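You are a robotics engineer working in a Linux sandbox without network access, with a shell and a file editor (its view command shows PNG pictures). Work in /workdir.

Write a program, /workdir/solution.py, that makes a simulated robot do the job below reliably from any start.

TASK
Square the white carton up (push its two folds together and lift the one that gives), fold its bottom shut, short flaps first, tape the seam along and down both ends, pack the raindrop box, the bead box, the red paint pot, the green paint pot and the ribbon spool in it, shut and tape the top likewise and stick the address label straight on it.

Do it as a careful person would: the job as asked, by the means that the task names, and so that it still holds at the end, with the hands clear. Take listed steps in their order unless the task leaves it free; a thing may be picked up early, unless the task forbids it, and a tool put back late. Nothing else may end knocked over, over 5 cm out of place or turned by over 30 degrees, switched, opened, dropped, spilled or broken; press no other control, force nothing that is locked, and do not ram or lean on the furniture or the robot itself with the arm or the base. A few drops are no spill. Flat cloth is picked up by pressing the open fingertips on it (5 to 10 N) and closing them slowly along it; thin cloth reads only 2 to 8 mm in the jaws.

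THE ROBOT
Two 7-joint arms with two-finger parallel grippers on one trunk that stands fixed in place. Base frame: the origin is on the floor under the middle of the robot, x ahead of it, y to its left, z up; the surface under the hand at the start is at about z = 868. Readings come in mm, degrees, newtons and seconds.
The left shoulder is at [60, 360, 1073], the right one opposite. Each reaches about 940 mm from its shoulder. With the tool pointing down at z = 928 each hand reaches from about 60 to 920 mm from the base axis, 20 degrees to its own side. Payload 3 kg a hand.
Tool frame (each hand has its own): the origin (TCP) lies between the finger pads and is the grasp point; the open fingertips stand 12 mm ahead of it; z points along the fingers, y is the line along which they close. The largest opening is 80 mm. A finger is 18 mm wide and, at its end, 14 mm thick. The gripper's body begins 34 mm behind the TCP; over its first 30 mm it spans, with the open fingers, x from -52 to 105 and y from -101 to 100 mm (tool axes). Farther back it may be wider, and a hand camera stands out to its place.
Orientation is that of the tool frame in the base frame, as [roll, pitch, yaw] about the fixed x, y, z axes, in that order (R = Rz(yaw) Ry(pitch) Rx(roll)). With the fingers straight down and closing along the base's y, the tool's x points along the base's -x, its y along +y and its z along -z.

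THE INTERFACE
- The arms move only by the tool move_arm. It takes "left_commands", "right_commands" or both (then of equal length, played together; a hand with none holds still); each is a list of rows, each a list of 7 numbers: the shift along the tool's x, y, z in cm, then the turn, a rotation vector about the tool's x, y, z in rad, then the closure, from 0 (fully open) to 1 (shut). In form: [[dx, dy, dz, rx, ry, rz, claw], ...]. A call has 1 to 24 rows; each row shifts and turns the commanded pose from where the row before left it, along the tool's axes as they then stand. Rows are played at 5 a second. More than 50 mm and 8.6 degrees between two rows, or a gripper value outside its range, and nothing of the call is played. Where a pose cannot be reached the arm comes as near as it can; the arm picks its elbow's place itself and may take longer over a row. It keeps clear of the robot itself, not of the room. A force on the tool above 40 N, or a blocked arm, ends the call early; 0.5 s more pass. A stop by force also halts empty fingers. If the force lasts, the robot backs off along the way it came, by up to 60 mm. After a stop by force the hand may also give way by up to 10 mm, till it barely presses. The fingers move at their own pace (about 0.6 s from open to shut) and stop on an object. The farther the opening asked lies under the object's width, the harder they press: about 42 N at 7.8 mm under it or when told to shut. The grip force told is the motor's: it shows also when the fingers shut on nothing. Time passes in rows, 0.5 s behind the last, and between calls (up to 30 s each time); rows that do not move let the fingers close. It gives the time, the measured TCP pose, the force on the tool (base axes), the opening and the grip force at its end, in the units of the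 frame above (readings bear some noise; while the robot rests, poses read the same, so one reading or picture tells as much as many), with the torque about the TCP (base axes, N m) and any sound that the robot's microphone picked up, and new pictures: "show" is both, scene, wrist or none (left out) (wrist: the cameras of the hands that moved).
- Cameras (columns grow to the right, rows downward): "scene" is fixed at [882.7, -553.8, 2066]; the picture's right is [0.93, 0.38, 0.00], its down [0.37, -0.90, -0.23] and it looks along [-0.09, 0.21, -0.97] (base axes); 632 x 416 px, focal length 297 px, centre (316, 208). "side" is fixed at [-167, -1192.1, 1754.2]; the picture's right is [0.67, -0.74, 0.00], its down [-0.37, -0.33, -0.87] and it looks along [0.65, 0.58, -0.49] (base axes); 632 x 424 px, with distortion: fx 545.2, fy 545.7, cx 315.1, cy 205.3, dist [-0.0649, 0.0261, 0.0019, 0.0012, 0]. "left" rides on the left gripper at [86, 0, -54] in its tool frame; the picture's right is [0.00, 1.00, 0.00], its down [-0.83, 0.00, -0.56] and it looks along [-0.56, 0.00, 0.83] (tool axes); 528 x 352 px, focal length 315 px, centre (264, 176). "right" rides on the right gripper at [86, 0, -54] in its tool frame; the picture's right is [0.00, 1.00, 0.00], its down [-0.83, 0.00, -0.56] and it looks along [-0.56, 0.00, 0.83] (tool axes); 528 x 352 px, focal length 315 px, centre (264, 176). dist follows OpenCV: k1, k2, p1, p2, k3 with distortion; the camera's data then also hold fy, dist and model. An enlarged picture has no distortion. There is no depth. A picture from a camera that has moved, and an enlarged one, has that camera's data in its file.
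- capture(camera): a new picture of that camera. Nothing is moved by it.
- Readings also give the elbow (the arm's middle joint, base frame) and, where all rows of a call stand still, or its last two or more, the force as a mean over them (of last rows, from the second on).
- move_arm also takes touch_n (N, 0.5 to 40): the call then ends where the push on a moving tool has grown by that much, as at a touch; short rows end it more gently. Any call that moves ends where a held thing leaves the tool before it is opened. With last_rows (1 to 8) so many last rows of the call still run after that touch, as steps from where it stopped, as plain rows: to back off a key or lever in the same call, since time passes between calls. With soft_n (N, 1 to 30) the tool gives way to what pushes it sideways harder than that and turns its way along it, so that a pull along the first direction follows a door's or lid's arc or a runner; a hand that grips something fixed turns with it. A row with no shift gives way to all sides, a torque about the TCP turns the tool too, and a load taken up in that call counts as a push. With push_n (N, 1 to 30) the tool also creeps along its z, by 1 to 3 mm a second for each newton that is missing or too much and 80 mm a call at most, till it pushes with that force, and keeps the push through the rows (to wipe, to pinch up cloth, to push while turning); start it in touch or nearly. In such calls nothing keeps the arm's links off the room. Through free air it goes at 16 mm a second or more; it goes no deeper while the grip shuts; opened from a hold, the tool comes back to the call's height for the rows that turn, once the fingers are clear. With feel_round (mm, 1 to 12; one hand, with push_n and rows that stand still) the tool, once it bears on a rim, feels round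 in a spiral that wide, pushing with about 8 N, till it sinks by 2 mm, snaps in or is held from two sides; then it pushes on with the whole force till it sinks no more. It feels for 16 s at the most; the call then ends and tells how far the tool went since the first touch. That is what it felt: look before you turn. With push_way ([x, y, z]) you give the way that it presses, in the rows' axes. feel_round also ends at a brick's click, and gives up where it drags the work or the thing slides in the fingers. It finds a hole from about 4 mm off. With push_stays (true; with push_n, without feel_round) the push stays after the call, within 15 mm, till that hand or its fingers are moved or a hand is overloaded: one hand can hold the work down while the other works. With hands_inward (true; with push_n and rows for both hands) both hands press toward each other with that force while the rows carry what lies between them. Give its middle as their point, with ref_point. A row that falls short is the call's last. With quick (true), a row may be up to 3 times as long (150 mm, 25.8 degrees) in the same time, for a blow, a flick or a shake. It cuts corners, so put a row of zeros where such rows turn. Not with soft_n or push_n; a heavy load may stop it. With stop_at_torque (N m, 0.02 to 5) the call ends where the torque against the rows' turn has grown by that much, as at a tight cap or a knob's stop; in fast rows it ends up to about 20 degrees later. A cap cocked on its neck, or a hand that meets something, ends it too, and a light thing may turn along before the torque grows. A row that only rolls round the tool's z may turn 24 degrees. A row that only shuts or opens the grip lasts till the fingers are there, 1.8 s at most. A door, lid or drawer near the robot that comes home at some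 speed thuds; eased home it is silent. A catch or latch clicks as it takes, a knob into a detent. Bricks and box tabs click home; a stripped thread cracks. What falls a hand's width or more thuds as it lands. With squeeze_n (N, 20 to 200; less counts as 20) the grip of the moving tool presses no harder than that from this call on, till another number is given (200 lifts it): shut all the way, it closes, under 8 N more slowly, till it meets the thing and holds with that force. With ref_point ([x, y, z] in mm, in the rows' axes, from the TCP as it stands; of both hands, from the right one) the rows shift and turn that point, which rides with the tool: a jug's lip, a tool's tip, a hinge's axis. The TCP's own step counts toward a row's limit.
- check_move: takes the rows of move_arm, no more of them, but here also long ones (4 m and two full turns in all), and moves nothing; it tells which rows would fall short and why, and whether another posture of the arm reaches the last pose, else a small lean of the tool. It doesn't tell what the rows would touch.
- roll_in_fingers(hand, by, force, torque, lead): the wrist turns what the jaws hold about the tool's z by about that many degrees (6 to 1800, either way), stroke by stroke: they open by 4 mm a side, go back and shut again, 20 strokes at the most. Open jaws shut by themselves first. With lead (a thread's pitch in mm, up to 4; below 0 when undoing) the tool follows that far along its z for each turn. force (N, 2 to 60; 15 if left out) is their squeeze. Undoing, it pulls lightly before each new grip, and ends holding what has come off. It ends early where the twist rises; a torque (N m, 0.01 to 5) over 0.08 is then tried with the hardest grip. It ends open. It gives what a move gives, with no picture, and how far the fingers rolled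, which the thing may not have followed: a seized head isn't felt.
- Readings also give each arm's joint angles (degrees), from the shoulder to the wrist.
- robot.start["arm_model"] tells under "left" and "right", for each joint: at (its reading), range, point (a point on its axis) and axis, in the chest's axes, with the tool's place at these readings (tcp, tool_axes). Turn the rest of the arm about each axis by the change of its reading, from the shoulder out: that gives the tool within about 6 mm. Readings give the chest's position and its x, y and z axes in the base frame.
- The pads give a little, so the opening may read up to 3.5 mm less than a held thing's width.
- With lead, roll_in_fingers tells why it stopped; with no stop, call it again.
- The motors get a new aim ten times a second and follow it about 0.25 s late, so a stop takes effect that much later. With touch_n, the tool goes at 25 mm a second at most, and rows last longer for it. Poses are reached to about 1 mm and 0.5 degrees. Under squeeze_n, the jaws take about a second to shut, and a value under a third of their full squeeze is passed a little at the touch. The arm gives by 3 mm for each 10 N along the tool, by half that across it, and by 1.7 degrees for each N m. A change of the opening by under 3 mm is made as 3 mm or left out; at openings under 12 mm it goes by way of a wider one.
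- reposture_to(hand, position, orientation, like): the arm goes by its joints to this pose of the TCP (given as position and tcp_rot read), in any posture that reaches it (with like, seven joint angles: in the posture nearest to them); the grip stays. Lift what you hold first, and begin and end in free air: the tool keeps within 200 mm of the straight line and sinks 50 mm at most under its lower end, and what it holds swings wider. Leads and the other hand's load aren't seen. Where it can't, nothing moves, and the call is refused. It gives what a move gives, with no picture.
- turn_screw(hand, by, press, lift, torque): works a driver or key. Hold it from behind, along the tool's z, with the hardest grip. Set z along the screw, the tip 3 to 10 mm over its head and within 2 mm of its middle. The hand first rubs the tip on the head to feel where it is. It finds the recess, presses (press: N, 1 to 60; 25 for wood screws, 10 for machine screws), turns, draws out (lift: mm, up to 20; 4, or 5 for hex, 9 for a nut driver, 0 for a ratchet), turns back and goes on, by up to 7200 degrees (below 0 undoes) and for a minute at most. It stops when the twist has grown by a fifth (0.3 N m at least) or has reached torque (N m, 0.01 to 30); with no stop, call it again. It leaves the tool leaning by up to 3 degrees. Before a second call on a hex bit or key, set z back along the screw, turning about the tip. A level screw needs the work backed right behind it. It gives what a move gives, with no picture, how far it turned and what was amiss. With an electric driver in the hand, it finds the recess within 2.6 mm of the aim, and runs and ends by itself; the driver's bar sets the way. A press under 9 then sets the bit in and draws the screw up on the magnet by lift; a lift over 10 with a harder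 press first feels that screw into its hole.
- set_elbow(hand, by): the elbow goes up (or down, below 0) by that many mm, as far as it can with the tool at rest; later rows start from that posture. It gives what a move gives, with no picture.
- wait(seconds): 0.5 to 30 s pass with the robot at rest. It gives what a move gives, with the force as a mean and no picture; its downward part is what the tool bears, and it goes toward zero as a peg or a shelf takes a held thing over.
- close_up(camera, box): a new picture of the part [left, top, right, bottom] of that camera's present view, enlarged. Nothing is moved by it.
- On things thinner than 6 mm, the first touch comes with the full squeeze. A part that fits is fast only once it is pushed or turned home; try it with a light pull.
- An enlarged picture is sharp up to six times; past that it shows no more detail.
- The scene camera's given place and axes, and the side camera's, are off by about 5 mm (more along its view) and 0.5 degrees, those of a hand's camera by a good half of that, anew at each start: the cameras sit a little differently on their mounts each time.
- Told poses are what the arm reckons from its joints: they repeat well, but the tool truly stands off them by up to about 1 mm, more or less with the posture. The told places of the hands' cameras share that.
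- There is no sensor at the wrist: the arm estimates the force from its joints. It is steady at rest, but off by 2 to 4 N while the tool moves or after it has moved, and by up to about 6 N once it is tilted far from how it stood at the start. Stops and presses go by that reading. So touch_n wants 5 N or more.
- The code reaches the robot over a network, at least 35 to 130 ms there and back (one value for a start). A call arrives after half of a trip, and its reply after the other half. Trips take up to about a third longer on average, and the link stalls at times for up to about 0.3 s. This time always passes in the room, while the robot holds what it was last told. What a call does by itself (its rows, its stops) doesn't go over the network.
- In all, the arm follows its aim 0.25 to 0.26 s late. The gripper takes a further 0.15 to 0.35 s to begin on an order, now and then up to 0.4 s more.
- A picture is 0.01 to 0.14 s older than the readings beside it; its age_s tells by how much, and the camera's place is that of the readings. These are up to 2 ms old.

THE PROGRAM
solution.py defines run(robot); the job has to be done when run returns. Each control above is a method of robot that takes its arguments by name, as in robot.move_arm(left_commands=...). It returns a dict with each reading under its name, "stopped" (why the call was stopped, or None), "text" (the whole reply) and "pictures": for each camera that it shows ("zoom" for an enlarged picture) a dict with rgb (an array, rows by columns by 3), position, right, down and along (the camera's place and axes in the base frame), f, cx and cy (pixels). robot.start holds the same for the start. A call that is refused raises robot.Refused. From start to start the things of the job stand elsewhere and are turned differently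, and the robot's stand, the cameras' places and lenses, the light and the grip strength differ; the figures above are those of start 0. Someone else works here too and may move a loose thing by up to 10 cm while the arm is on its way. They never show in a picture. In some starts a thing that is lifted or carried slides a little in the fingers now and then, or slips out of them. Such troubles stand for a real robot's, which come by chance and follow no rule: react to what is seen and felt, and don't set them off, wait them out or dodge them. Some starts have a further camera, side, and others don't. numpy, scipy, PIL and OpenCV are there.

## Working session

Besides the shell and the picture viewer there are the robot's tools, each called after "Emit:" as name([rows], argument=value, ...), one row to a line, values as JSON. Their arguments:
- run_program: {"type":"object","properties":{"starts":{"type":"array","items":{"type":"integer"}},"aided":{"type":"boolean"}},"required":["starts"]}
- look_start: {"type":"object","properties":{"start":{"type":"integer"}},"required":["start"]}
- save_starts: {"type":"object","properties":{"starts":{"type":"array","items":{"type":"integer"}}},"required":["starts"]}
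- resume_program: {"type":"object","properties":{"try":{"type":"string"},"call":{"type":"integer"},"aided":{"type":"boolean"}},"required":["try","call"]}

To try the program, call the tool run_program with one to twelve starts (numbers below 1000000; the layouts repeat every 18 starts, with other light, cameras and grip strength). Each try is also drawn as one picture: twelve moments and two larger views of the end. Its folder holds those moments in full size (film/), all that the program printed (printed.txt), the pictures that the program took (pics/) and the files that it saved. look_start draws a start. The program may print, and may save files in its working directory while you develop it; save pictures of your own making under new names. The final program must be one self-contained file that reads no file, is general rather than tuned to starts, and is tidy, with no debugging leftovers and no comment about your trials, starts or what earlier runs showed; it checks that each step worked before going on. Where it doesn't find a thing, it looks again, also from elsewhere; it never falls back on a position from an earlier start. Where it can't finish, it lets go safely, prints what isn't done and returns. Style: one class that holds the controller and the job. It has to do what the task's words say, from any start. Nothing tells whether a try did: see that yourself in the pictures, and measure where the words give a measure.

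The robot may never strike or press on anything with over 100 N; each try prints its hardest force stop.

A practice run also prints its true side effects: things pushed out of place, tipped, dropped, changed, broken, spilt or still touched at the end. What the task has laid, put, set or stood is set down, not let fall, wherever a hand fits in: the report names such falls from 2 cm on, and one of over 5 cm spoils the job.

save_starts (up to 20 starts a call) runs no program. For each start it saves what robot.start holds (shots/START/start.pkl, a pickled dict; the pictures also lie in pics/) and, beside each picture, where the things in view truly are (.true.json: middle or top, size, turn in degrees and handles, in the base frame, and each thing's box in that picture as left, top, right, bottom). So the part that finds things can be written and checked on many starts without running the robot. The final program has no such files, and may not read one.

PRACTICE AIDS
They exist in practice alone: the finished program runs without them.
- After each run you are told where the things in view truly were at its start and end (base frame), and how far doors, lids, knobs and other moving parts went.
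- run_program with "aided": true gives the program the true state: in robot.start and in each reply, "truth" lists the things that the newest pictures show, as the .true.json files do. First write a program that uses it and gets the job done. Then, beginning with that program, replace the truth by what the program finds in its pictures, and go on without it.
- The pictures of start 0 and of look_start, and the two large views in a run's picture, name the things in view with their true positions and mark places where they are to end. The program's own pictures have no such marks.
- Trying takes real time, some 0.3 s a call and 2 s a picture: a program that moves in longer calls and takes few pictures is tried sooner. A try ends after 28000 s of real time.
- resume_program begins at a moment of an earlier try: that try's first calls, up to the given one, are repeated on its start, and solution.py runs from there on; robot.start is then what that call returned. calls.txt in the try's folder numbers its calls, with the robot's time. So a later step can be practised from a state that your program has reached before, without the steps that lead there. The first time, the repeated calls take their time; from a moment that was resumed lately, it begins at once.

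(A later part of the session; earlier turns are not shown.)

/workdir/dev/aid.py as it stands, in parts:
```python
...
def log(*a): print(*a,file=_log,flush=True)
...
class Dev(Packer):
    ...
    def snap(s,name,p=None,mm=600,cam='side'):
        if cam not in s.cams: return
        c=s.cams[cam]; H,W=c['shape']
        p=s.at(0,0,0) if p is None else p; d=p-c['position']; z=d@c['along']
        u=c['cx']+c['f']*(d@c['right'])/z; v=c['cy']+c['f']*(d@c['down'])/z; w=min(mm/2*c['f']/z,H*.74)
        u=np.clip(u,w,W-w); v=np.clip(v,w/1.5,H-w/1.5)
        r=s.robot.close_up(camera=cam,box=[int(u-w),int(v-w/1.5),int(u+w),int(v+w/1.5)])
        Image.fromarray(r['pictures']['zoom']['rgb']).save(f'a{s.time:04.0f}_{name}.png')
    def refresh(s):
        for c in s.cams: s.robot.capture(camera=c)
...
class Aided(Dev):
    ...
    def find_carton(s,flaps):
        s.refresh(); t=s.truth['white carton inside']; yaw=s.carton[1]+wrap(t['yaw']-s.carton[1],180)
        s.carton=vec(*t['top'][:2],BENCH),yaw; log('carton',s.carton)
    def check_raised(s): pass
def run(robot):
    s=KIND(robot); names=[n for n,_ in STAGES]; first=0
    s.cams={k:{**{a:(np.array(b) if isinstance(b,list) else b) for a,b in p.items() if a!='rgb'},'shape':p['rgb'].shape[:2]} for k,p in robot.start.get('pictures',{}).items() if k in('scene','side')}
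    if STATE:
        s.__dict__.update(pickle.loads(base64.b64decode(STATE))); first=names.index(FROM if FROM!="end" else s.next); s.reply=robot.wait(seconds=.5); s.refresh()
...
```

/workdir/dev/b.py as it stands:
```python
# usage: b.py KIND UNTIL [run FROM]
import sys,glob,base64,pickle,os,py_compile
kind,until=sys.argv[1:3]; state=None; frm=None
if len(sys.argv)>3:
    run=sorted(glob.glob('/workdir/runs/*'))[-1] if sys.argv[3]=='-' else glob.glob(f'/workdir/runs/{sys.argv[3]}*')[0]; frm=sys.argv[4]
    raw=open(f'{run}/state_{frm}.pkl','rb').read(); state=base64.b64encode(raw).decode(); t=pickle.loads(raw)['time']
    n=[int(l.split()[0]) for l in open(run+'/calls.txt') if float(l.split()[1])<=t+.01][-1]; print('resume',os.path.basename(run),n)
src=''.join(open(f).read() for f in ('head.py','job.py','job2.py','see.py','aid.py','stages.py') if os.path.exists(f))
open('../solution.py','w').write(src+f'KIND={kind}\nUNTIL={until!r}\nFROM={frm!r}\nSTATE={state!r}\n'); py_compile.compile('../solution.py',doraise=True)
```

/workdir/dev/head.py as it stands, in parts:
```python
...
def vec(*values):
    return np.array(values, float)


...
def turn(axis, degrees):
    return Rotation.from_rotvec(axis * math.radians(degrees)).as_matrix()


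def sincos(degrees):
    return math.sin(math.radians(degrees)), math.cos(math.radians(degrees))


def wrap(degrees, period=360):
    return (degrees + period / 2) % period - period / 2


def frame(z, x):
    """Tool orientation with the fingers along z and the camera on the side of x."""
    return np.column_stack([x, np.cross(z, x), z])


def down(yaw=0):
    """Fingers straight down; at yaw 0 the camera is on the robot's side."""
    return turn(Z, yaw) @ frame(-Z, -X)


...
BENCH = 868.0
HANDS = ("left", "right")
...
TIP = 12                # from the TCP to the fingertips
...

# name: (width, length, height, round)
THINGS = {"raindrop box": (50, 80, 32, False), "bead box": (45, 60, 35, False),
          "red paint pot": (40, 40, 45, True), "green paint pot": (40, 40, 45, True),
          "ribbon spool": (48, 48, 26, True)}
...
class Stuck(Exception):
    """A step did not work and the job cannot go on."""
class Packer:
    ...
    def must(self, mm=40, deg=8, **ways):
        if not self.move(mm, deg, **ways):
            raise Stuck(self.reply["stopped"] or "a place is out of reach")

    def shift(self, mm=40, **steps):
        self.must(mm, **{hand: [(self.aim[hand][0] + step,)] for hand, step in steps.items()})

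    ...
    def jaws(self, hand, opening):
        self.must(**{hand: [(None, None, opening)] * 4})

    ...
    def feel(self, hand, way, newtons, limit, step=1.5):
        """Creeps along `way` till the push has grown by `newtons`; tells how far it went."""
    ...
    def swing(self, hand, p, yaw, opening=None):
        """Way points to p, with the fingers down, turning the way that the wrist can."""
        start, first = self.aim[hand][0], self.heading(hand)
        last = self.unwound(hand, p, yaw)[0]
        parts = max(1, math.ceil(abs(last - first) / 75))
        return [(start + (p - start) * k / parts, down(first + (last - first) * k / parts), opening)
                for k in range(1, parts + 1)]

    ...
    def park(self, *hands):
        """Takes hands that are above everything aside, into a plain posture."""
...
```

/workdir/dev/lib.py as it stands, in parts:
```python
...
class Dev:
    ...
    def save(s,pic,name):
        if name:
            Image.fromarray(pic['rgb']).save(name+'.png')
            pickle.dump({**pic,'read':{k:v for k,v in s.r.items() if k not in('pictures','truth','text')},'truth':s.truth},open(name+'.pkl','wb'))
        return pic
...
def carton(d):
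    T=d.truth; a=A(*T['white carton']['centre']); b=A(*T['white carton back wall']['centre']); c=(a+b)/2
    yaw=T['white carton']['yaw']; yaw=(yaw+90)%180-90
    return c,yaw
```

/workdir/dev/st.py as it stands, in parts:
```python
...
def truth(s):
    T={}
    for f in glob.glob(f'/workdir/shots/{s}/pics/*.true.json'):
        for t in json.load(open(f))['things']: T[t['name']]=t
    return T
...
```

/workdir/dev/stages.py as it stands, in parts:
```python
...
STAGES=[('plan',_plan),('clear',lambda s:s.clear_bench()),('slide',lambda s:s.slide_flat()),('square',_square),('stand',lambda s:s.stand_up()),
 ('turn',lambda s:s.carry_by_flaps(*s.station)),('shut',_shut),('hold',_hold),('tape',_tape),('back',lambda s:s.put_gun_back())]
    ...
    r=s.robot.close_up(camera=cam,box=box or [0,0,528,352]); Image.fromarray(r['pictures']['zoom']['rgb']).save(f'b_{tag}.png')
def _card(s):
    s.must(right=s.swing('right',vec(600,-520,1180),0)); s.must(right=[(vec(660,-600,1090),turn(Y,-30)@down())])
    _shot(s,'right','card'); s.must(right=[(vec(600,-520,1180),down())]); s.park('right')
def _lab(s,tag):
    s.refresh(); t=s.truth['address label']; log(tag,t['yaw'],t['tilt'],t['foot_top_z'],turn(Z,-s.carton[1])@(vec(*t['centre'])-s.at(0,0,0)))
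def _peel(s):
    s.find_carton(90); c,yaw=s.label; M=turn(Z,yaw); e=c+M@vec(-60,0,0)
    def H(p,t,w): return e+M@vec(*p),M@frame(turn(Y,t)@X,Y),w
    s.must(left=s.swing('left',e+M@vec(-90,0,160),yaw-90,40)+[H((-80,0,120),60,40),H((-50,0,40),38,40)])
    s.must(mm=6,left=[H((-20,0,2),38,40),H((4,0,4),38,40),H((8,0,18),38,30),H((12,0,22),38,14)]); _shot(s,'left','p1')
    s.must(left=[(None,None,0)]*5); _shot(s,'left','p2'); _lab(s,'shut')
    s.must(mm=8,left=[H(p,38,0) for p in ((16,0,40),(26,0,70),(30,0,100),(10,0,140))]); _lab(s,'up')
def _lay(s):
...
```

View /workdir/pics/s.png

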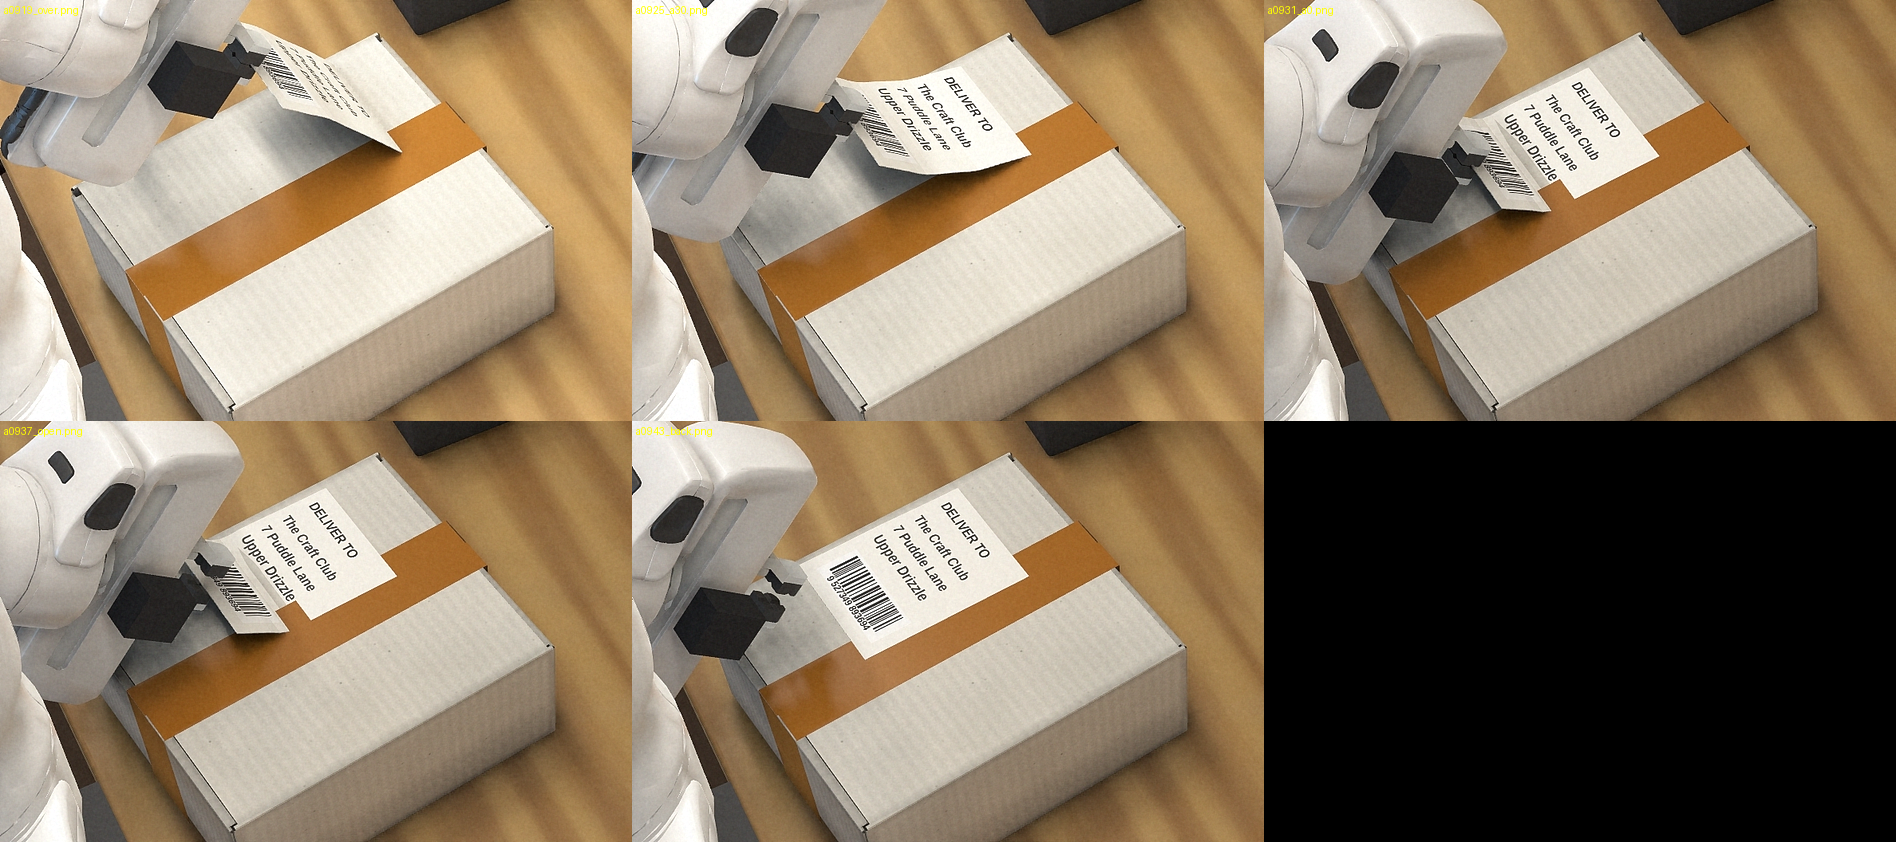

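```bash
cd /workdir/dev; cat >> job2.py <<'E'

    # --------------------------------------------------------------- labelling

    def peel_label(self):
        """Pinches the label's overhanging end and draws it off the feeder."""
        for _ in range(3):
            self.find_label()
            middle, yaw = self.label
            M = turn(Z, yaw)

            def at(x, z, opening=None, slope=38):
                return middle + M @ vec(x - 60, 0, z), M @ frame(turn(Y, slope) @ X, Y), opening

            self.must(left=self.swing("left", at(-90, 170)[0], yaw - 90, 40) + [at(-80, 120, slope=60), at(-50, 40)])
            self.must(mm=6, left=[at(-20, 2), at(4, 4), at(8, 19, 30), at(11, 24, 14)] + [(None, None, 0)] * 5)
            self.must(mm=8, left=[at(16, 42), at(26, 70), at(30, 100), at(10, 140)])
            if self.label_in_hand():
                return
            self.must(left=[at(-90, 170, 40, 90)])
        raise Stuck("could not peel the label off")

    def stick_label(self):
        """Lays the label lengthwise on the left flap, far end first, and presses it down all over."""
        s, c = sincos(45)

        def crease_at(x, z):
            """The stiff piece in the jaws ends there."""
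            return self.at(x - 41 * c, LABEL_PLACE, z + 2 + 41 * s, frame(turn(Y, 45) @ X, Y))

        self.must(left=[crease_at(20, 110)])
        self.must(mm=6, left=[crease_at(20, 76)] + [crease_at(58 - 80 * sincos(a)[1], 80 * sincos(a)[0])
                                                   for a in (55, 40, 30, 20, 10, 4)])
        if self.feel("left", -Z, 5, 14) is None:
            raise Stuck("the label did not meet the carton")
        self.jaws("left", 12)
        self.shift(mm=5, left=turn(Z, self.carton[1]) @ vec(-40, 0, 14))
        self.must(left=[self.at(-50, LABEL_PLACE, 70, down(-90)), self.at(48, LABEL_PLACE, 50, down(), 54)])
        for opening in (54, 0):
            self.must(left=[self.at(48, LABEL_PLACE, 12, down(), opening, back=TIP)] * 4)
            self.must(mm=5, left=[self.at(48, LABEL_PLACE, 5, down(), back=TIP)])
            gone = self.feel("left", -Z, 12, 14)
            if gone is None:
                raise Stuck("the label was not felt")
            self.must(mm=8, left=[self.at(x, LABEL_PLACE, z, down(), back=TIP) for x in (48, 24, 0, -24, -48)
                                  for z in (10, 5 - gone, 5 - gone, 5 - gone, 10)])
        self.shift(left=100 * Z)
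E
python3 - <<'E'
s=open('head.py').read()
s=s.replace('''
# name: (width''','''LABEL_PLACE = 51        # from the seam to the label's middle

# name: (width''',1)
open('head.py','w').write(s)
s=open('aid.py').read()
s=s.replace("    def check_raised(s): pass\n","""    def check_raised(s): pass
    def find_label(s):
        s.refresh(); L=s.truth['address label']; s.label=vec(*L['centre']),L['yaw']+90
    def label_in_hand(s): return True
""")
open('aid.py','w').write(s)
s=open('stages.py').read()
s=s[:s.index('def _card')]
s+='''def _lab(s,tag):
    s.refresh(); s.find_carton(90); t=s.truth['address label']; log(tag,t['yaw']-s.carton[1]+90,t['tilt'],t['foot_top_z'],turn(Z,-s.carton[1])@(vec(*t['centre'])-s.at(0,0,0)))
def _label(s):
    s.must(left=[(s.aim['left'][0]+80*Z,)]); s.park(*HANDS); s.find_carton(90); s.peel_label(); s.stick_label(); s.park('left'); _lab(s,'label'); s.snap('label',None,400)
def _drag(s):
    s.must(left=s.swing('left',s.at(0,51,60),s.carton[1],0)+[s.at(0,51,5,down(),0,back=TIP)]); s.feel('left',-Z,4,12,1); s.shift(mm=3,left=-25*Y); s.shift(left=100*Z); s.park('left'); _lab(s,'drag')
I=STAGES.pop()
STAGES+=[('label',_label),('drag',_drag),I]
'''
open('stages.py','w').write(s)
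E
python3 b.py Aided drag 053 inspect; sed -i "s/^FROM='inspect'/FROM='label'/" ../solution.py
```

```text
resume 053_start13 531
```

Emit:
resume_program(try="053_start13", call=531, aided=true)

```text
start 13: the program ran to its end; ended at 981 s after 76 calls; force stops 0; side effects: none; picture: runs/057_start13/film.png
truly, at the start (base frame, mm): white carton middle [660.0, -80.0, 870.0], turned -90.0 degrees; raindrop box middle [681.0, 88.0, 884.0], turned 57.0 degrees; white carton inside top [620.0, -80.0, 971.0], turned -90.0 degrees; bead box middle [653.0, 230.0, 885.0], turned -104.0 degrees; red paint pot middle [560.0, 86.0, 890.0], turned 61.0 degrees; green paint pot middle [641.0, 294.0, 890.0], turned 172.0 degrees; ribbon spool middle [526.0, 324.0, 881.0], turned 68.0 degrees; address label middle [808.0, 150.0, 943.0], turned -90.0 degrees; white carton back wall middle [660.0, -280.0, 881.0], turned to 178.0 degrees (shut 90.0, open 0.0); white carton back bottom flap middle [564.0, -280.0, 881.0], turned to 0.0 degrees (shut 90.0, open 0.0); white carton left wall middle [660.0, -65.0, 877.0], turned to 2.0 degrees (shut 90.0, open 0.0); white carton right wall middle [660.0, -295.0, 873.0], turned to 2.0 degrees (shut 90.0, open 0.0); white carton left bottom flap middle [568.0, -65.0, 877.0], turned to 0.0 degrees (shut 90.0, open 0.0); white carton front bottom flap middle [564.0, -80.0, 870.0], turned to 0.0 degrees (shut 90.0, open 0.0); white carton back top flap middle [756.0, -280.0, 881.0], turned to 0.0 degrees (shut 90.0, open 0.0); white carton left top flap middle [752.0, -65.0, 877.0], turned to 0.0 degrees (shut 90.0, open 0.0)
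truly, at the end (base frame, mm): white carton middle [615.0, -8.0, 915.0], turned 6.0 degrees; raindrop box middle [632.0, -166.0, 891.0], turned 6.0 degrees; bead box middle [617.0, -38.0, 893.0], turned 96.0 degrees; red paint pot middle [650.0, -98.0, 898.0], turned -53.0 degrees; green paint pot middle [601.0, -104.0, 898.0], turned -113.0 degrees; ribbon spool middle [630.0, -152.0, 920.0], turned -83.0 degrees; address label middle [622.0, -58.0, 963.0], turned -85.0 degrees; white carton left top flap middle [561.0, -116.0, 957.0], turned to 89.9 degrees (shut 90.0, open 0.0); white carton back top flap middle [633.0, -160.0, 961.0], turned to 89.8 degrees (shut 90.0, open 0.0); white carton left wall middle [511.0, -122.0, 915.0], turned to 89.7 degrees (shut 90.0, open 0.0); white carton back wall middle [639.0, -210.0, 915.0], turned to 90.3 degrees (shut 90.0, open 0.0)
truly, parts that move: white carton back wall turns from 90 (shut) to 0 (open) degrees: 178 at the start, 90.3 to 178 on the way, 90.3 at the end; white carton back bottom flap turns from 90 (shut) to 0 (open) degrees: 0 at the start, 0 to 90 on the way, 90 at the end; white carton left wall turns from 90 (shut) to 0 (open) degrees: 2 at the start, 2 to 89.7 on the way, 89.7 at the end; white carton right wall turns from 90 (shut) to 0 (open) degrees: 2 at the start, 2 to 89.7 on the way, 89.7 at the end; white carton left bottom flap turns from 90 (shut) to 0 (open) degrees: 0 at the start, 0 to 89.8 on the way, 89.8 at the end; white carton front bottom flap turns from 90 (shut) to 0 (open) degrees: 0 at the start, 0 to 90 on the way, 90 at the end; white carton back top flap turns from 90 (shut) to 0 (open) degrees: 0 at the start, -15.2 to 90.2 on the way, 89.8 at the end; white carton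 left top flap turns from 90 (shut) to 0 (open) degrees: 0 at the start, 0 to 103.1 on the way, 89.9 at the end
```

```bash
cd /workdir/dev; ./G - label | cut -c1-100 | grep -v park
```

```text
== label t=863.4
866 _label L[619 -9 1046] F[-1 -1 -2] w0 | C[612 12 915] y7 t90 bb90 lw90 lb90 fb90 bt90 lt90 rt90 f
carton (array([626., -89., 868.]), np.float64(6.0))
882 _label.peel_label L[698 150 984] F[-1 1 -1] w40 
888 _label.peel_label L[760 151 969] F[3 0 1] w0 
892 _label.peel_label L[758 150 1084] F[1 1 -2] w0 
894 _label.stick_label L[612 -38 1104] F[1 0 -1] w0 
899 _label.stick_label L[570 -44 999] F[0 0 0] w0 | C[613 11 915] y7 t90 bb90 lw90 lb90 fb90 bt90 lt
904 stick_label.feel L[570 -43 993] F[-2 -1 5] w0 
907 stick_label.jaws L[570 -43 993] F[0 -1 0] w12 
909 _label.stick_label L[531 -48 1004] F[1 0 0] w12 | C[613 12 915] y7 t90 bb90 lw90 lb90 fb90 bt90 
913 _label.stick_label L[669 -33 1013] F[-2 -1 0] w54 
915 _label.stick_label L[669 -33 986] F[0 0 -1] w54 
916 _label.stick_label L[669 -33 980] F[0 0 -1] w54 
922 stick_label.feel L[669 -33 976] F[-2 1 12] w54 
927 _label.stick_label L[622 -38 975] F[-4 0 11] w54 
932 _label.stick_label L[574 -43 984] F[0 -2 -2] w54 
934 _label.stick_label L[669 -33 986] F[0 -1 0] w0 
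935 _label.stick_label L[669 -33 979] F[0 -1 1] w0 
942 stick_label.feel L[670 -33 976] F[-3 2 14] w0 
947 _label.stick_label L[630 -37 985] F[0 -2 0] w0 
952 _label.stick_label L[574 -43 978] F[-1 -2 0] w0 | C[613 11 915] y7 t90 bb90 lw90 lb90 fb90 bt90 
954 _label.stick_label L[574 -43 984] F[0 -2 -1] w0 
956 _label.stick_label L[574 -43 1085] F[-1 -1 -1] w0 
carton (array([626., -89., 868.]), np.float64(6.0))
label 0.0 0 [963.0, 963.0] [-0.7 50.4 1.2]
== drag t=961.7
966 _drag L[621 -38 978] F[0 -1 0] w0 
971 _drag.feel L[621 -38 976] F[-1 0 5] w0 
973 _drag L[622 -61 976] F[0 2 6] w0 | C[615 -8 915] y6 t90 bb90 lw90 lb90 fb90 bt90 lt90 rt90 ft90 
974 _drag L[621 -62 1072] F[0 -1 -1] w0 
carton (array([626., -89., 868.]), np.float64(6.0))
drag -1.0 0 [963.0, 963.0] [-0.7 31.2 1.2]
== end t=979.7
```

```bash
cd /workdir/dev
python3 - <<'E'
import pickle,numpy as np,cv2
from PIL import Image
from scipy.spatial.transform import Rotation as Ro
np.set_printoptions(precision=2,suppress=True,linewidth=200)
print(cv2.__version__,hasattr(cv2,'SIFT_create'))
W=Image.new('RGB',(316*6,210*3))
for s in range(18):
    st=pickle.load(open(f'/workdir/shots/{s}/start.pkl','rb')); P=st['pictures']; o=f'{s} '
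    for h in('left','right'):
        p=P[h]; R=Ro.from_euler('xyz',st[h+'_tcp_rot'],degrees=True).as_matrix()
        o+=f"{np.round(R.T@(np.array(p['position'])-st[h+'_position']))} {R.T@p['along']} f{p['f']:.0f} {p['rgb'].shape[:2]} {'dist' in p} | "
    p=P['scene']; print(o,np.round(p['position']),round(p['f']),'side' in P)
    W.paste(Image.fromarray(p['rgb']).resize((316,210),Image.LANCZOS),(316*(s%6),210*(s//6)))
W.save('/workdir/pics/s.png'); print(list(P['left'].keys()))
E
```

```text
4.12.0 True
0 [ 87.   0. -54.] [-0.56  0.    0.83] f315 (352, 528) False | [ 87.   0. -53.] [-0.56  0.    0.83] f315 (352, 528) False |  [ 883. -554. 2066.] 297 True
1 [ 87.   0. -55.] [-0.56  0.    0.83] f315 (352, 528) False | [ 86.  -0. -53.] [-0.56  0.    0.83] f315 (352, 528) False |  [ 698.  -23. 2085.] 388 True
2 [ 87.   0. -54.] [-0.56  0.    0.83] f315 (352, 528) False | [ 86.  -1. -53.] [-0.56  0.    0.83] f315 (352, 528) False |  [ 700. -490. 2100.] 270 True
3 [ 86.   0. -54.] [-0.56 -0.    0.83] f315 (352, 528) False | [ 86.   0. -53.] [-0.56 -0.    0.83] f315 (352, 528) False |  [ 759. -304. 2114.] 462 True
4 [ 86.  -0. -54.] [-0.56  0.    0.83] f315 (352, 528) False | [ 86.   0. -54.] [-0.56  0.    0.83] f315 (352, 528) False |  [ 830. -487. 2082.] 377 True
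5 [ 86.   1. -54.] [-0.56  0.    0.83] f315 (352, 528) False | [ 87.   1. -53.] [-0.56  0.    0.83] f315 (352, 528) False |  [ 631. -201. 2098.] 456 True
6 [ 87.   1. -54.] [-0.56 -0.    0.83] f315 (352, 528) False | [ 87.  -0. -53.] [-0.56 -0.    0.83] f315 (352, 528) False |  [ 778.   27. 2056.] 456 True
7 [ 86.  -0. -54.] [-0.56 -0.    0.83] f315 (352, 528) False | [ 86.   0. -53.] [-0.56 -0.    0.83] f315 (352, 528) False |  [ 841. -352. 2089.] 436 True
8 [ 87.  -1. -54.] [-0.56 -0.    0.83] f315 (352, 528) False | [ 86.  -1. -53.] [-0.56 -0.    0.83] f315 (352, 528) False |  [ 775. -638. 2053.] 328 True
9 [ 86.  -0. -54.] [-0.56  0.    0.83] f315 (352, 528) False | [ 86.   1. -53.] [-0.56  0.    0.83] f315 (352, 528) False |  [ 170. -168. 2329.] 572 True
10 [ 85.   0. -55.] [-0.56 -0.    0.83] f315 (352, 528) False | [ 86.   1. -53.] [-0.56 -0.    0.83] f315 (352, 528) False |  [ 877. -277. 2038.] 429 True
11 [ 86.   0. -55.] [-0.56  0.    0.83] f315 (352, 528) False | [ 86.  -0. -53.] [-0.56  0.    0.83] f315 (352, 528) False |  [ 791. -417. 2084.] 296 True
12 [ 86.  -0. -54.] [-0.56  0.    0.83] f315 (352, 528) False | [ 86.   0. -53.] [-0.56  0.    0.83] f315 (352, 528) False |  [ 738. -218. 2110.] 302 True
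13 [ 87.  -1. -54.] [-0.56 -0.    0.83] f315 (352, 528) False | [ 86.  -1. -53.] [-0.56 -0.    0.83] f315 (352, 528) False |  [ 901.  -54. 2067.] 463 True
14 [ 86.  -0. -55.] [-0.56 -0.    0.83] f315 (352, 528) False | [ 86.   0. -53.] [-0.56 -0.    0.83] f315 (352, 528) False |  [ 797. -480. 2072.] 383 True
15 [ 86.   0. -54.] [-0.56  0.    0.83] f315 (352, 528) False | [ 86.   0. -53.] [-0.56  0.    0.83] f315 (352, 528) False |  [ 893. -441. 2069.] 341 True
16 [ 86.   1. -54.] [-0.56 -0.    0.83] f315 (352, 528) False | [ 86.   0. -53.] [-0.56 -0.    0.83] f315 (352, 528) False |  [ 624. -157. 2112.] 331 True
17 [ 87.   1. -55.] [-0.56 -0.    0.83] f315 (352, 528) False | [ 87.  -0. -53.] [-0.56 -0.    0.83] f315 (352, 528) False |  [ 879. -197. 2061.] 452 True
['position', 'right', 'down', 'along', 'f', 'cx', 'cy', 'age_s', 'rgb']
```

View /workdir/pics/s.png

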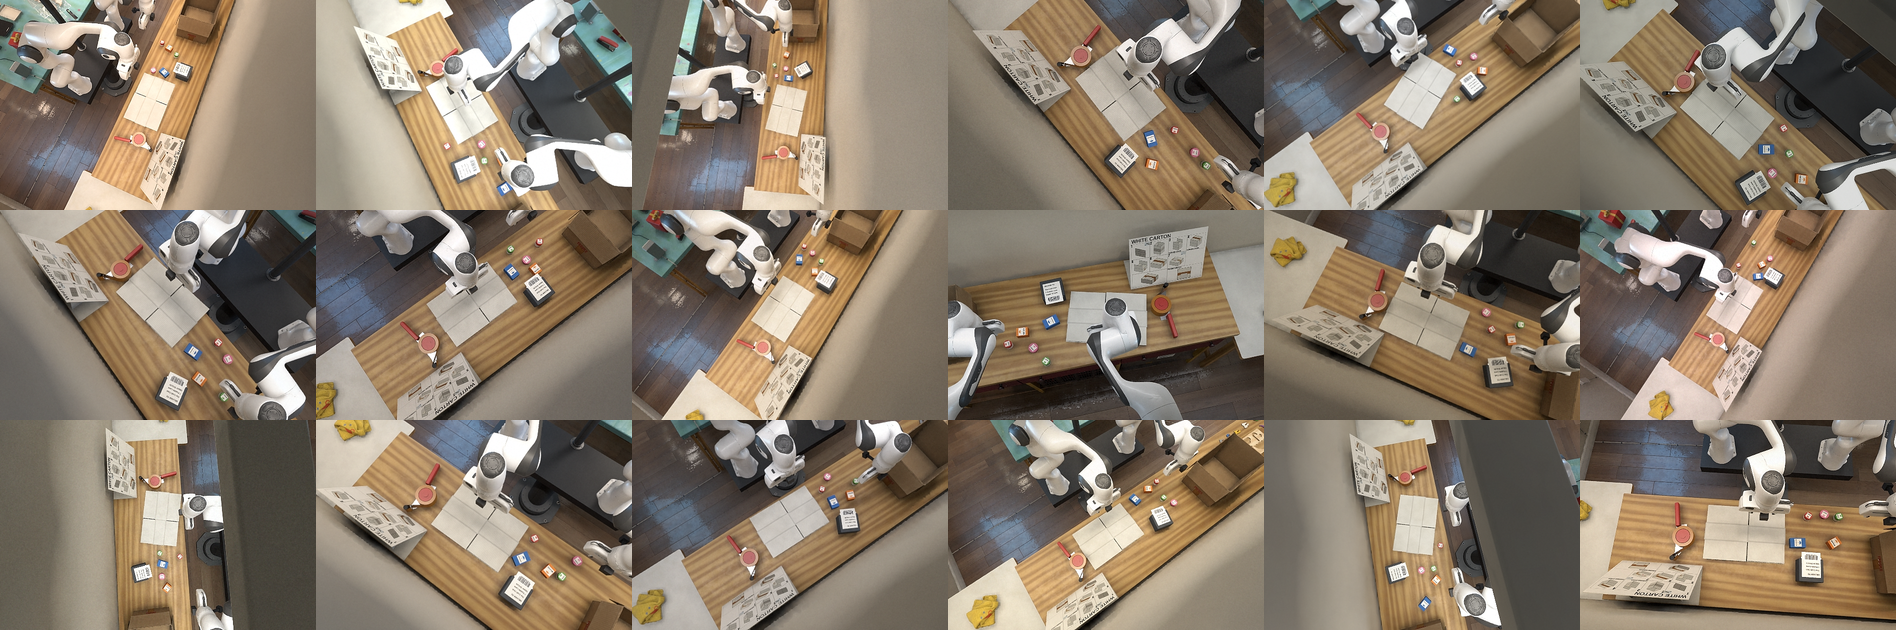

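```bash
cd /workdir/dev; python3 - <<'E'
import pickle,numpy as np,cv2
from PIL import Image
print(Image.open('/workdir/runs/055_start13/b_card.png').size,Image.open('/workdir/runs/054_start13/b_card2.png').size)
W=Image.new('RGB',(528*3,352*2+120*3))
for i,s in enumerate((0,1,5,8,11,12)):
    st=pickle.load(open(f'/workdir/shots/{s}/start.pkl','rb')); P=st['pictures']
    W.paste(Image.fromarray(P['left' if i%2 else 'right']['rgb']),(528*(i%3),352*(i//3)))
for i,s in enumerate((2,3,4,6,7,9,10,13,14)):
    st=pickle.load(open(f'/workdir/shots/{s}/start.pkl','rb')); P=st['pictures']
    W.paste(Image.fromarray(P['right']['rgb'][232:]),(528*(i%3),704+120*(i//3)))
W.save('/workdir/pics/s.png')
E
```

```text
(528, 352) (528, 352)
```

View /workdir/pics/s.png

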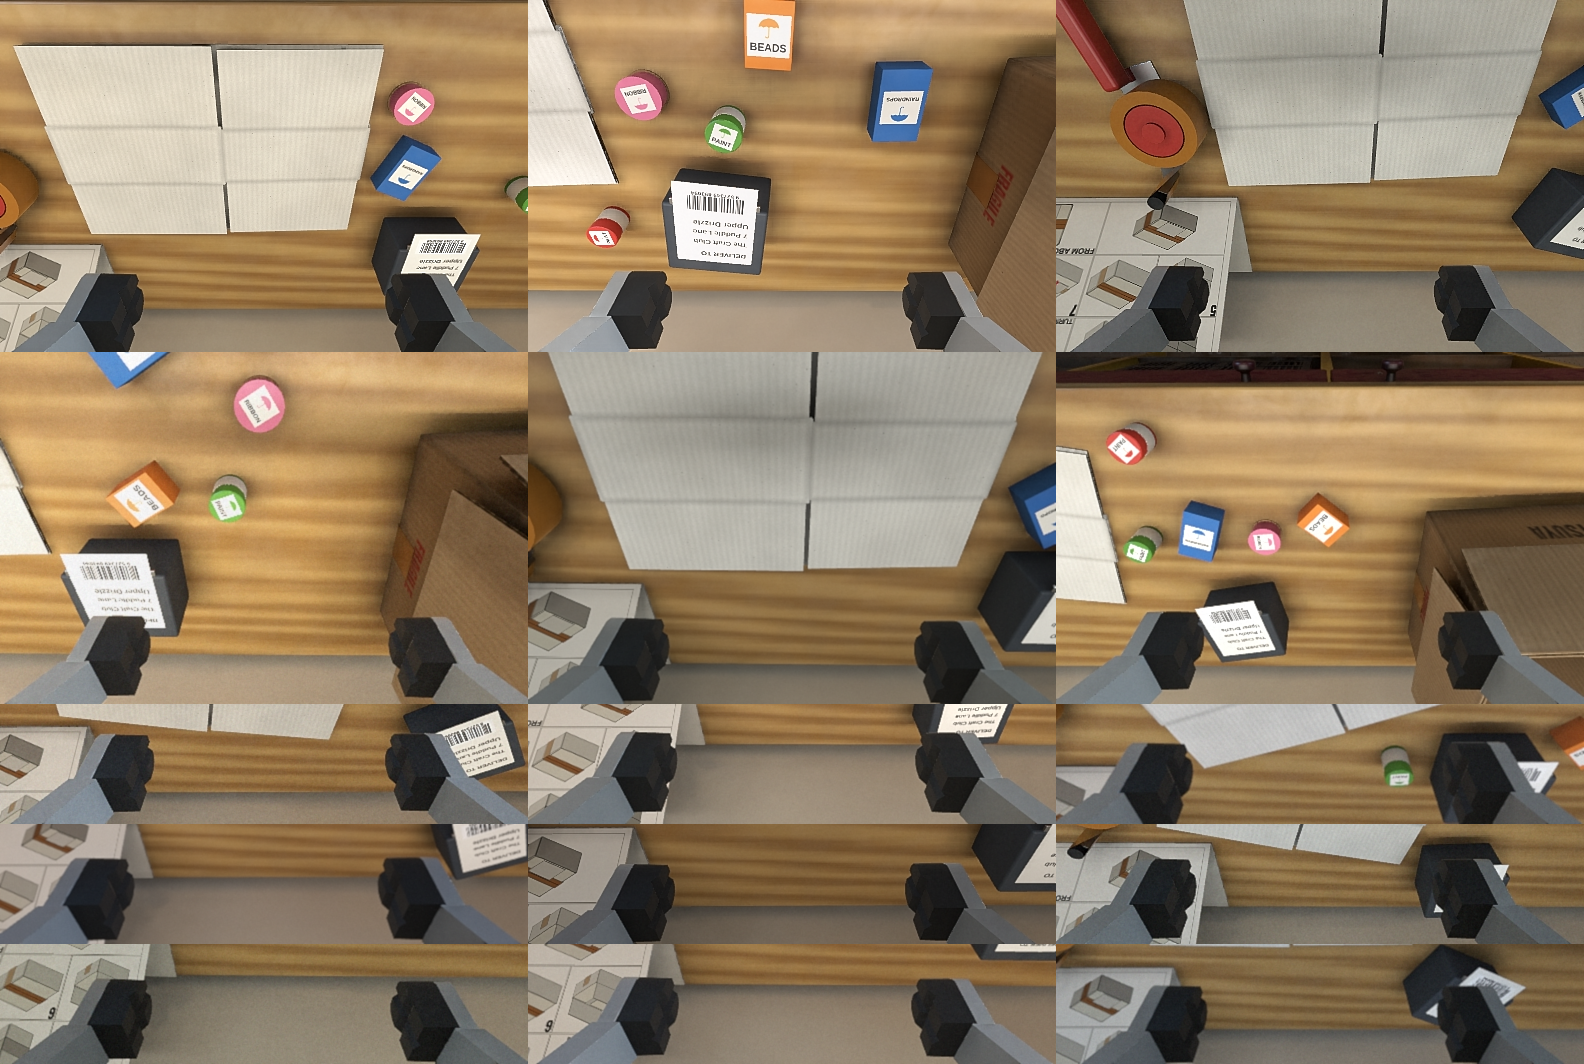

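```bash
cd /workdir/dev; cat > v1.py <<'E'
import pickle,json,glob
exec(open('head.py').read())
np.set_printoptions(precision=2,suppress=True,linewidth=200)
def load(s,h):
    st=pickle.load(open(f'/workdir/shots/{s}/start.pkl','rb')); p=st['pictures'][h]
    T={t['name']:t for t in json.load(open(glob.glob(f'/workdir/shots/{s}/pics/*{h}.true.json')[0]))['things']}
    return st,p,T
def proj(p,P):
    d=(P-np.array(p['position']))@np.array([p['right'],p['down'],p['along']]).T
    return d[...,:2]/d[...,2:]*p['f']+[p['cx'],p['cy']]
if __name__=='__main__':
  C={}
  for s in range(18):
    for h in HANDS:
        st,p,T=load(s,h); rgb=cv2.GaussianBlur(p['rgb'],(0,0),.8).astype(np.float32)
        def col(P):
            uv=np.round(proj(p,np.array(P))).astype(int); ok=(uv[:,0]>=0)&(uv[:,0]<528)&(uv[:,1]>=0)&(uv[:,1]<255)
            return np.median(rgb[uv[ok,1],uv[ok,0]],0) if ok.sum()>len(P)/2 else None
        w=None
        if 'white carton' in T or 'white carton left wall' in T:
            t=T.get('white carton left wall') or T['white carton']; w=col([vec(*t['centre'])+vec(a,b,0) for a in range(-30,31,10) for b in range(-60,61,10)])
        hsv=cv2.cvtColor(rgb/255,cv2.COLOR_RGB2HSV)[:255]; m=(hsv[...,0]>20)&(hsv[...,0]<50)&(hsv[...,1]>.3); b=np.median(rgb[:255][m],0)
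        C.setdefault('bench raw',[]).append(b/b[1])
        if w is not None: C.setdefault('white raw',[]).append(w/w[1]); C.setdefault('white/bench',[]).append(w/b)
        g=vec(1.36,1,.48)/(b/b[1])/b[1]*.45
        def add(n,c):
            if c is not None: C.setdefault(n,[]).append(cv2.cvtColor((c*g).astype(np.float32)[None,None],cv2.COLOR_RGB2HSV)[0,0])
        add('white',w); H=cv2.cvtColor((rgb*g).astype(np.float32),cv2.COLOR_RGB2HSV)[:255][m]
        C.setdefault('bench 2%',[]).append(np.percentile(H,2,0)); C.setdefault('bench 98%',[]).append(np.percentile(H,98,0))
        for n,(wd,ln,ht,rd) in THINGS.items():
            if n in T:
                t=T[n]; M=turn(Z,t['yaw']+90); c=vec(*t['centre'][:2],BENCH+ht)
                add(n,col([c+M@vec(a*(ln/2-4),b,0) for a in(-1,1) for b in range(-6,7,2)]))
        if 'red tape gun' in T:
            t=T['red tape gun']; M=turn(Z,t['yaw']); c=vec(*t['centre'])
            add('hub',col([c+M@vec(37+25*np.cos(a),11+25*np.sin(a),25) for a in range(12)])); add('roll',col([c+M@vec(37+45*np.cos(a),11+45*np.sin(a),25) for a in range(12)]))
            add('handle',col([c+M@vec(a,-15,15) for a in range(-140,-40,10)]))
        if 'label feeder' in T:
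            t=T['label feeder']; add('feeder',col([vec(*t['centre'])+turn(Z,t['yaw']+90)@vec(-59,b,-15) for b in range(-40,41,10)]))
        add('finger',rgb[300,118])
  for n,v in C.items():
    v=np.array(v); 
    if n in('red paint pot','hub','handle'): v[:,0]=wrap(v[:,0])
    print(f'{n:16}',len(v),v.min(0),np.median(v,0),v.max(0))
E
python3 v1.py
```

```text
bench raw        36 [1.22 1.   0.58] [1.3  1.   0.64] [1.41 1.   0.69]
white raw        22 [0.97 1.   0.89] [1.03 1.   0.93] [1.09 1.   1.01]
white/bench      22 [1.18 1.51 2.18] [1.34 1.69 2.5 ] [1.47 1.87 2.87]
white            22 [45.04  0.3   0.72] [49.19  0.34  0.82] [52.3   0.38  0.9 ]
bench 2%         36 [25.78  0.49  0.12] [30.37  0.56  0.26] [33.58  0.6   0.38]
bench 98%        36 [37.21  0.7   0.71] [38.37  0.77  0.74] [39.98  0.85  0.85]
raindrop box     21 [82.6   0.1   0.39] [194.8    0.4    0.46] [201.98   0.54   0.56]
bead box         15 [25.19  0.69  0.73] [29.08  0.77  0.87] [32.83  0.82  0.96]
red paint pot    15 [9.29 0.55 0.7 ] [11.29  0.73  0.76] [31.4   0.77  0.81]
ribbon spool     17 [4.37 0.41 0.76] [7.16 0.51 0.83] [13.77  0.53  0.91]
finger           36 [39.34  0.09  0.11] [50.16  0.27  0.15] [95.28  0.4   0.22]
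green paint pot  14 [61.2   0.55  0.53] [82.05  0.59  0.6 ] [87.85  0.64  0.65]
feeder           8 [42.56  0.2   0.12] [47.31  0.26  0.31] [57.18  0.38  0.93]
```

```bash
cd /workdir/dev; cat > v2.py <<'E'
exec(open('v1.py').read().split("if __name__")[0])
import matplotlib; matplotlib.use('Agg'); import matplotlib.pyplot as plt
fig,ax=plt.subplots(1,2,figsize=(15,7))
cols={'raindrop box':'b','bead box':'darkorange','red paint pot':'r','green paint pot':'g','ribbon spool':'m'}
rng=np.random.default_rng(0)
for s in range(18):
    for h in HANDS:
        st,p,T=load(s,h); rgb=cv2.GaussianBlur(p['rgb'],(0,0),.8).astype(np.float32)+4
        hsv=cv2.cvtColor(rgb/255,cv2.COLOR_RGB2HSV)[:255]; m=(hsv[...,0]>25)&(hsv[...,0]<50)&(hsv[...,1]>.3); b=np.median(rgb[:255][m],0)
        def add(P,c,sz=6):
            uv=np.round(proj(p,np.array(P))).astype(int); ok=(uv[:,0]>=0)&(uv[:,0]<528)&(uv[:,1]>=0)&(uv[:,1]<255)
            q=np.log(rgb[uv[ok,1],uv[ok,0]]/b); ax[0].scatter(q[:,0]-q[:,1],q[:,2]-q[:,1],s=sz,c=c); ax[1].scatter(q[:,0]-q[:,1],q[:,0],s=sz,c=c)
        k=rng.integers(0,m.sum(),250); q=np.log(rgb[:255][m][k]/b); ax[0].scatter(q[:,0]-q[:,1],q[:,2]-q[:,1],s=2,c='y'); ax[1].scatter(q[:,0]-q[:,1],q[:,0],s=2,c='y')
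        for n,(wd,ln,ht,rd) in THINGS.items():
            if n in T:
                t=T[n]; M=turn(Z,t['yaw']+90); c=vec(*t['centre'][:2],BENCH+ht)
                P=np.array([c+M@vec(a,bb,-z) for a in np.arange(-ln/2,ln/2,4) for bb in np.arange(-wd/2,wd/2,4) for z in (0,) if not rd or math.hypot(a,bb)<wd/2-2]); P=P[rng.integers(0,len(P),25)]
                add(P,cols[n])
        if 'white carton left wall' in T: add([vec(*T['white carton left wall']['centre'])+vec(a,bb,0) for a in range(-100,101,40) for bb in range(-60,61,40)],'c')
        if 'red tape gun' in T:
            t=T['red tape gun']; M=turn(Z,t['yaw']); c=vec(*t['centre'])
            add([c+M@vec(37+25*np.cos(a),11+25*np.sin(a),25) for a in range(12)],'darkred'); add([c+M@vec(37+45*np.cos(a),11+45*np.sin(a),25) for a in range(12)],'saddlebrown')
            add([c+M@vec(a,-15,15) for a in range(-140,-40,10)],'k')
ax[0].grid(); ax[1].grid(); plt.tight_layout(); plt.savefig('/workdir/pics/s.png',dpi=90)
E
python3 v2.py
```

```text
Traceback (most recent call last):
  File "/workdir/dev/v2.py", line 2, in <module>
    import matplotlib; matplotlib.use('Agg'); import matplotlib.pyplot as plt
    ^^^^^^^^^^^^^^^^^
ModuleNotFoundError: No module named 'matplotlib'
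```

View /workdir/pics/s.png

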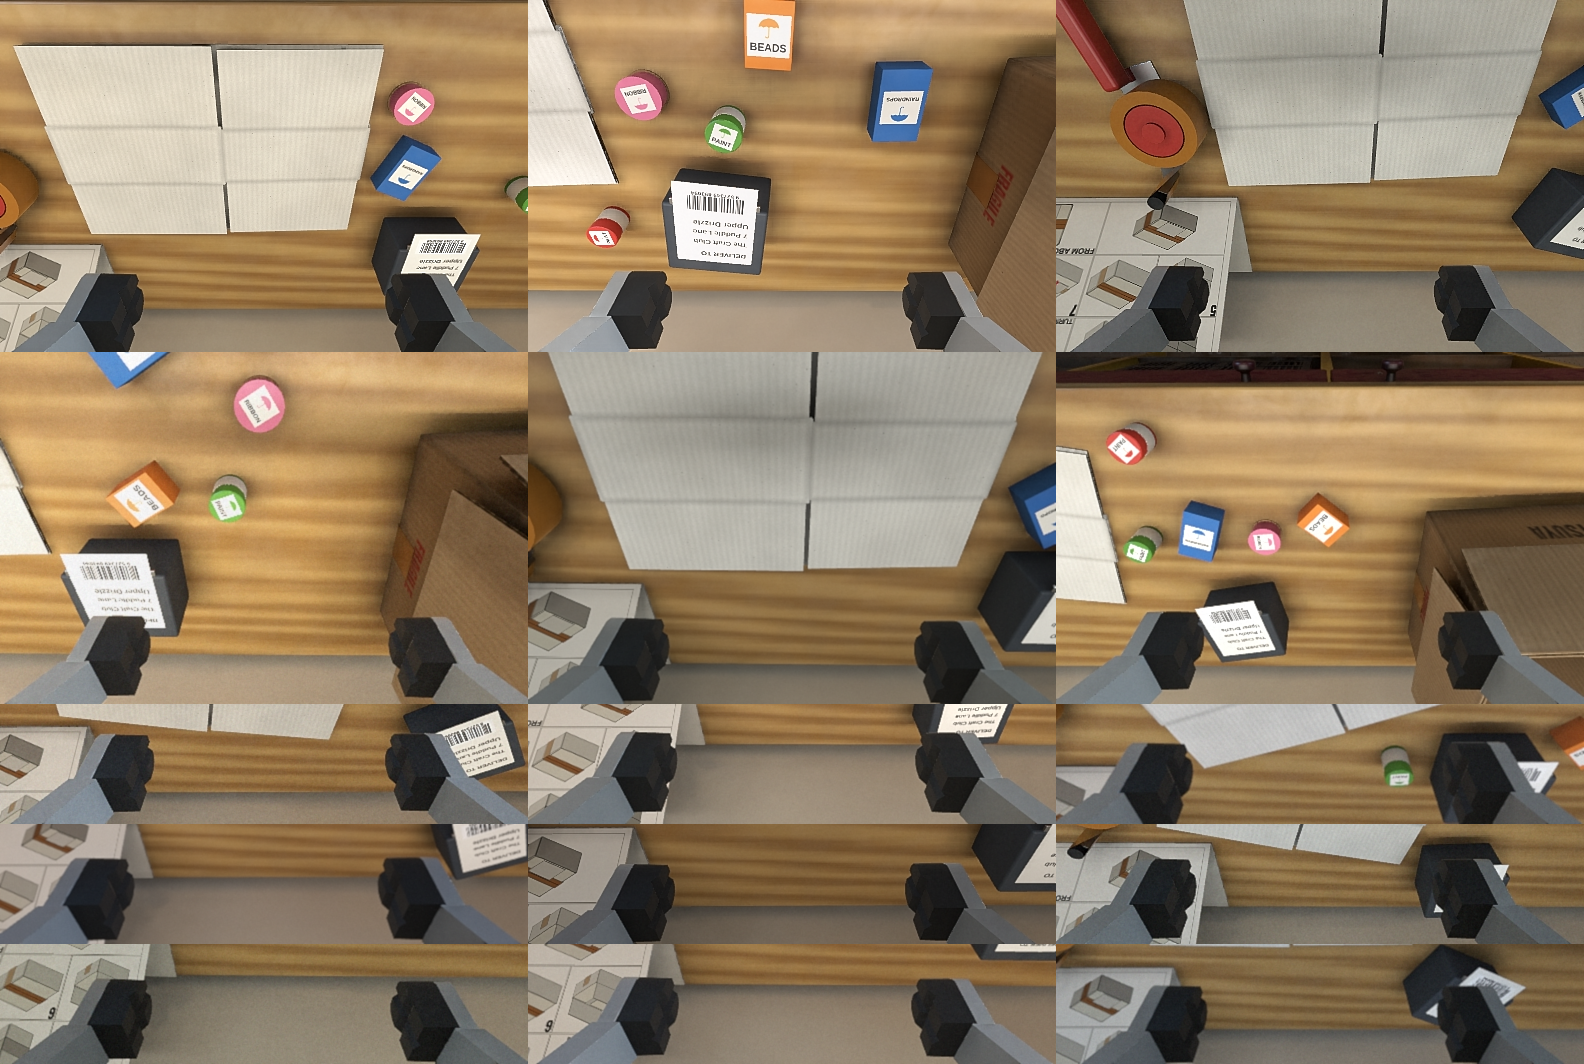

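```bash
cd /workdir/dev; cat > v2.py <<'E'
exec(open('v1.py').read().split("if __name__")[0])
W=np.full((600,1400,3),255,np.uint8)
for s in range(18):
    for h in HANDS:
        st,p,T=load(s,h); rgb=cv2.GaussianBlur(p['rgb'],(0,0),.8).astype(np.float32)[:255]+4
        hsv=cv2.cvtColor(rgb/255,cv2.COLOR_RGB2HSV); m=(hsv[...,0]>25)&(hsv[...,0]<50)&(hsv[...,1]>.3); b=np.median(rgb[m&(hsv[...,2]>np.median(hsv[m][:,2]))],0)
        g=np.abs(cv2.Laplacian(cv2.GaussianBlur(rgb,(0,0),1),-1)).sum(2)+np.abs(cv2.Sobel(rgb,-1,1,0)).sum(2)/8+np.abs(cv2.Sobel(rgb,-1,0,1)).sum(2)/8
        px=rgb[g<9]; q=np.log(px/b*vec(1.26,1,.66)); a=q[:,0]-q[:,1]; c=np.clip(px/px.max(1,keepdims=True)*np.clip(px.max(1,keepdims=True)*1.3,0,210),0,255)
        u=np.clip(250+a*280,0,699).astype(int); v=np.clip(280-(q[:,2]-q[:,1])*280,0,599).astype(int); W[v,u]=c
        v=np.clip(150-np.log(px.max(1)/b[0])*200,0,599).astype(int); W[v,u+700]=c
for k in np.arange(-.8,1.61,.2):
    for o in(0,700): cv2.line(W,(int(250+k*280)+o,590),(int(250+k*280)+o,599),(0,0,0)); cv2.putText(W,f'{k:.1f}',(int(238+k*280)+o,585),0,.35,(0,0,0))
    cv2.putText(W,f'{k:.1f}',(0,int(283-k*280)),0,.35,(0,0,0)); cv2.putText(W,f'{-k:.1f}',(700,int(153+k*200)),0,.35,(0,0,0))
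cv2.imwrite('/workdir/pics/s.png',W[...,::-1])
E
python3 v2.py
```

```text
(no output)
```

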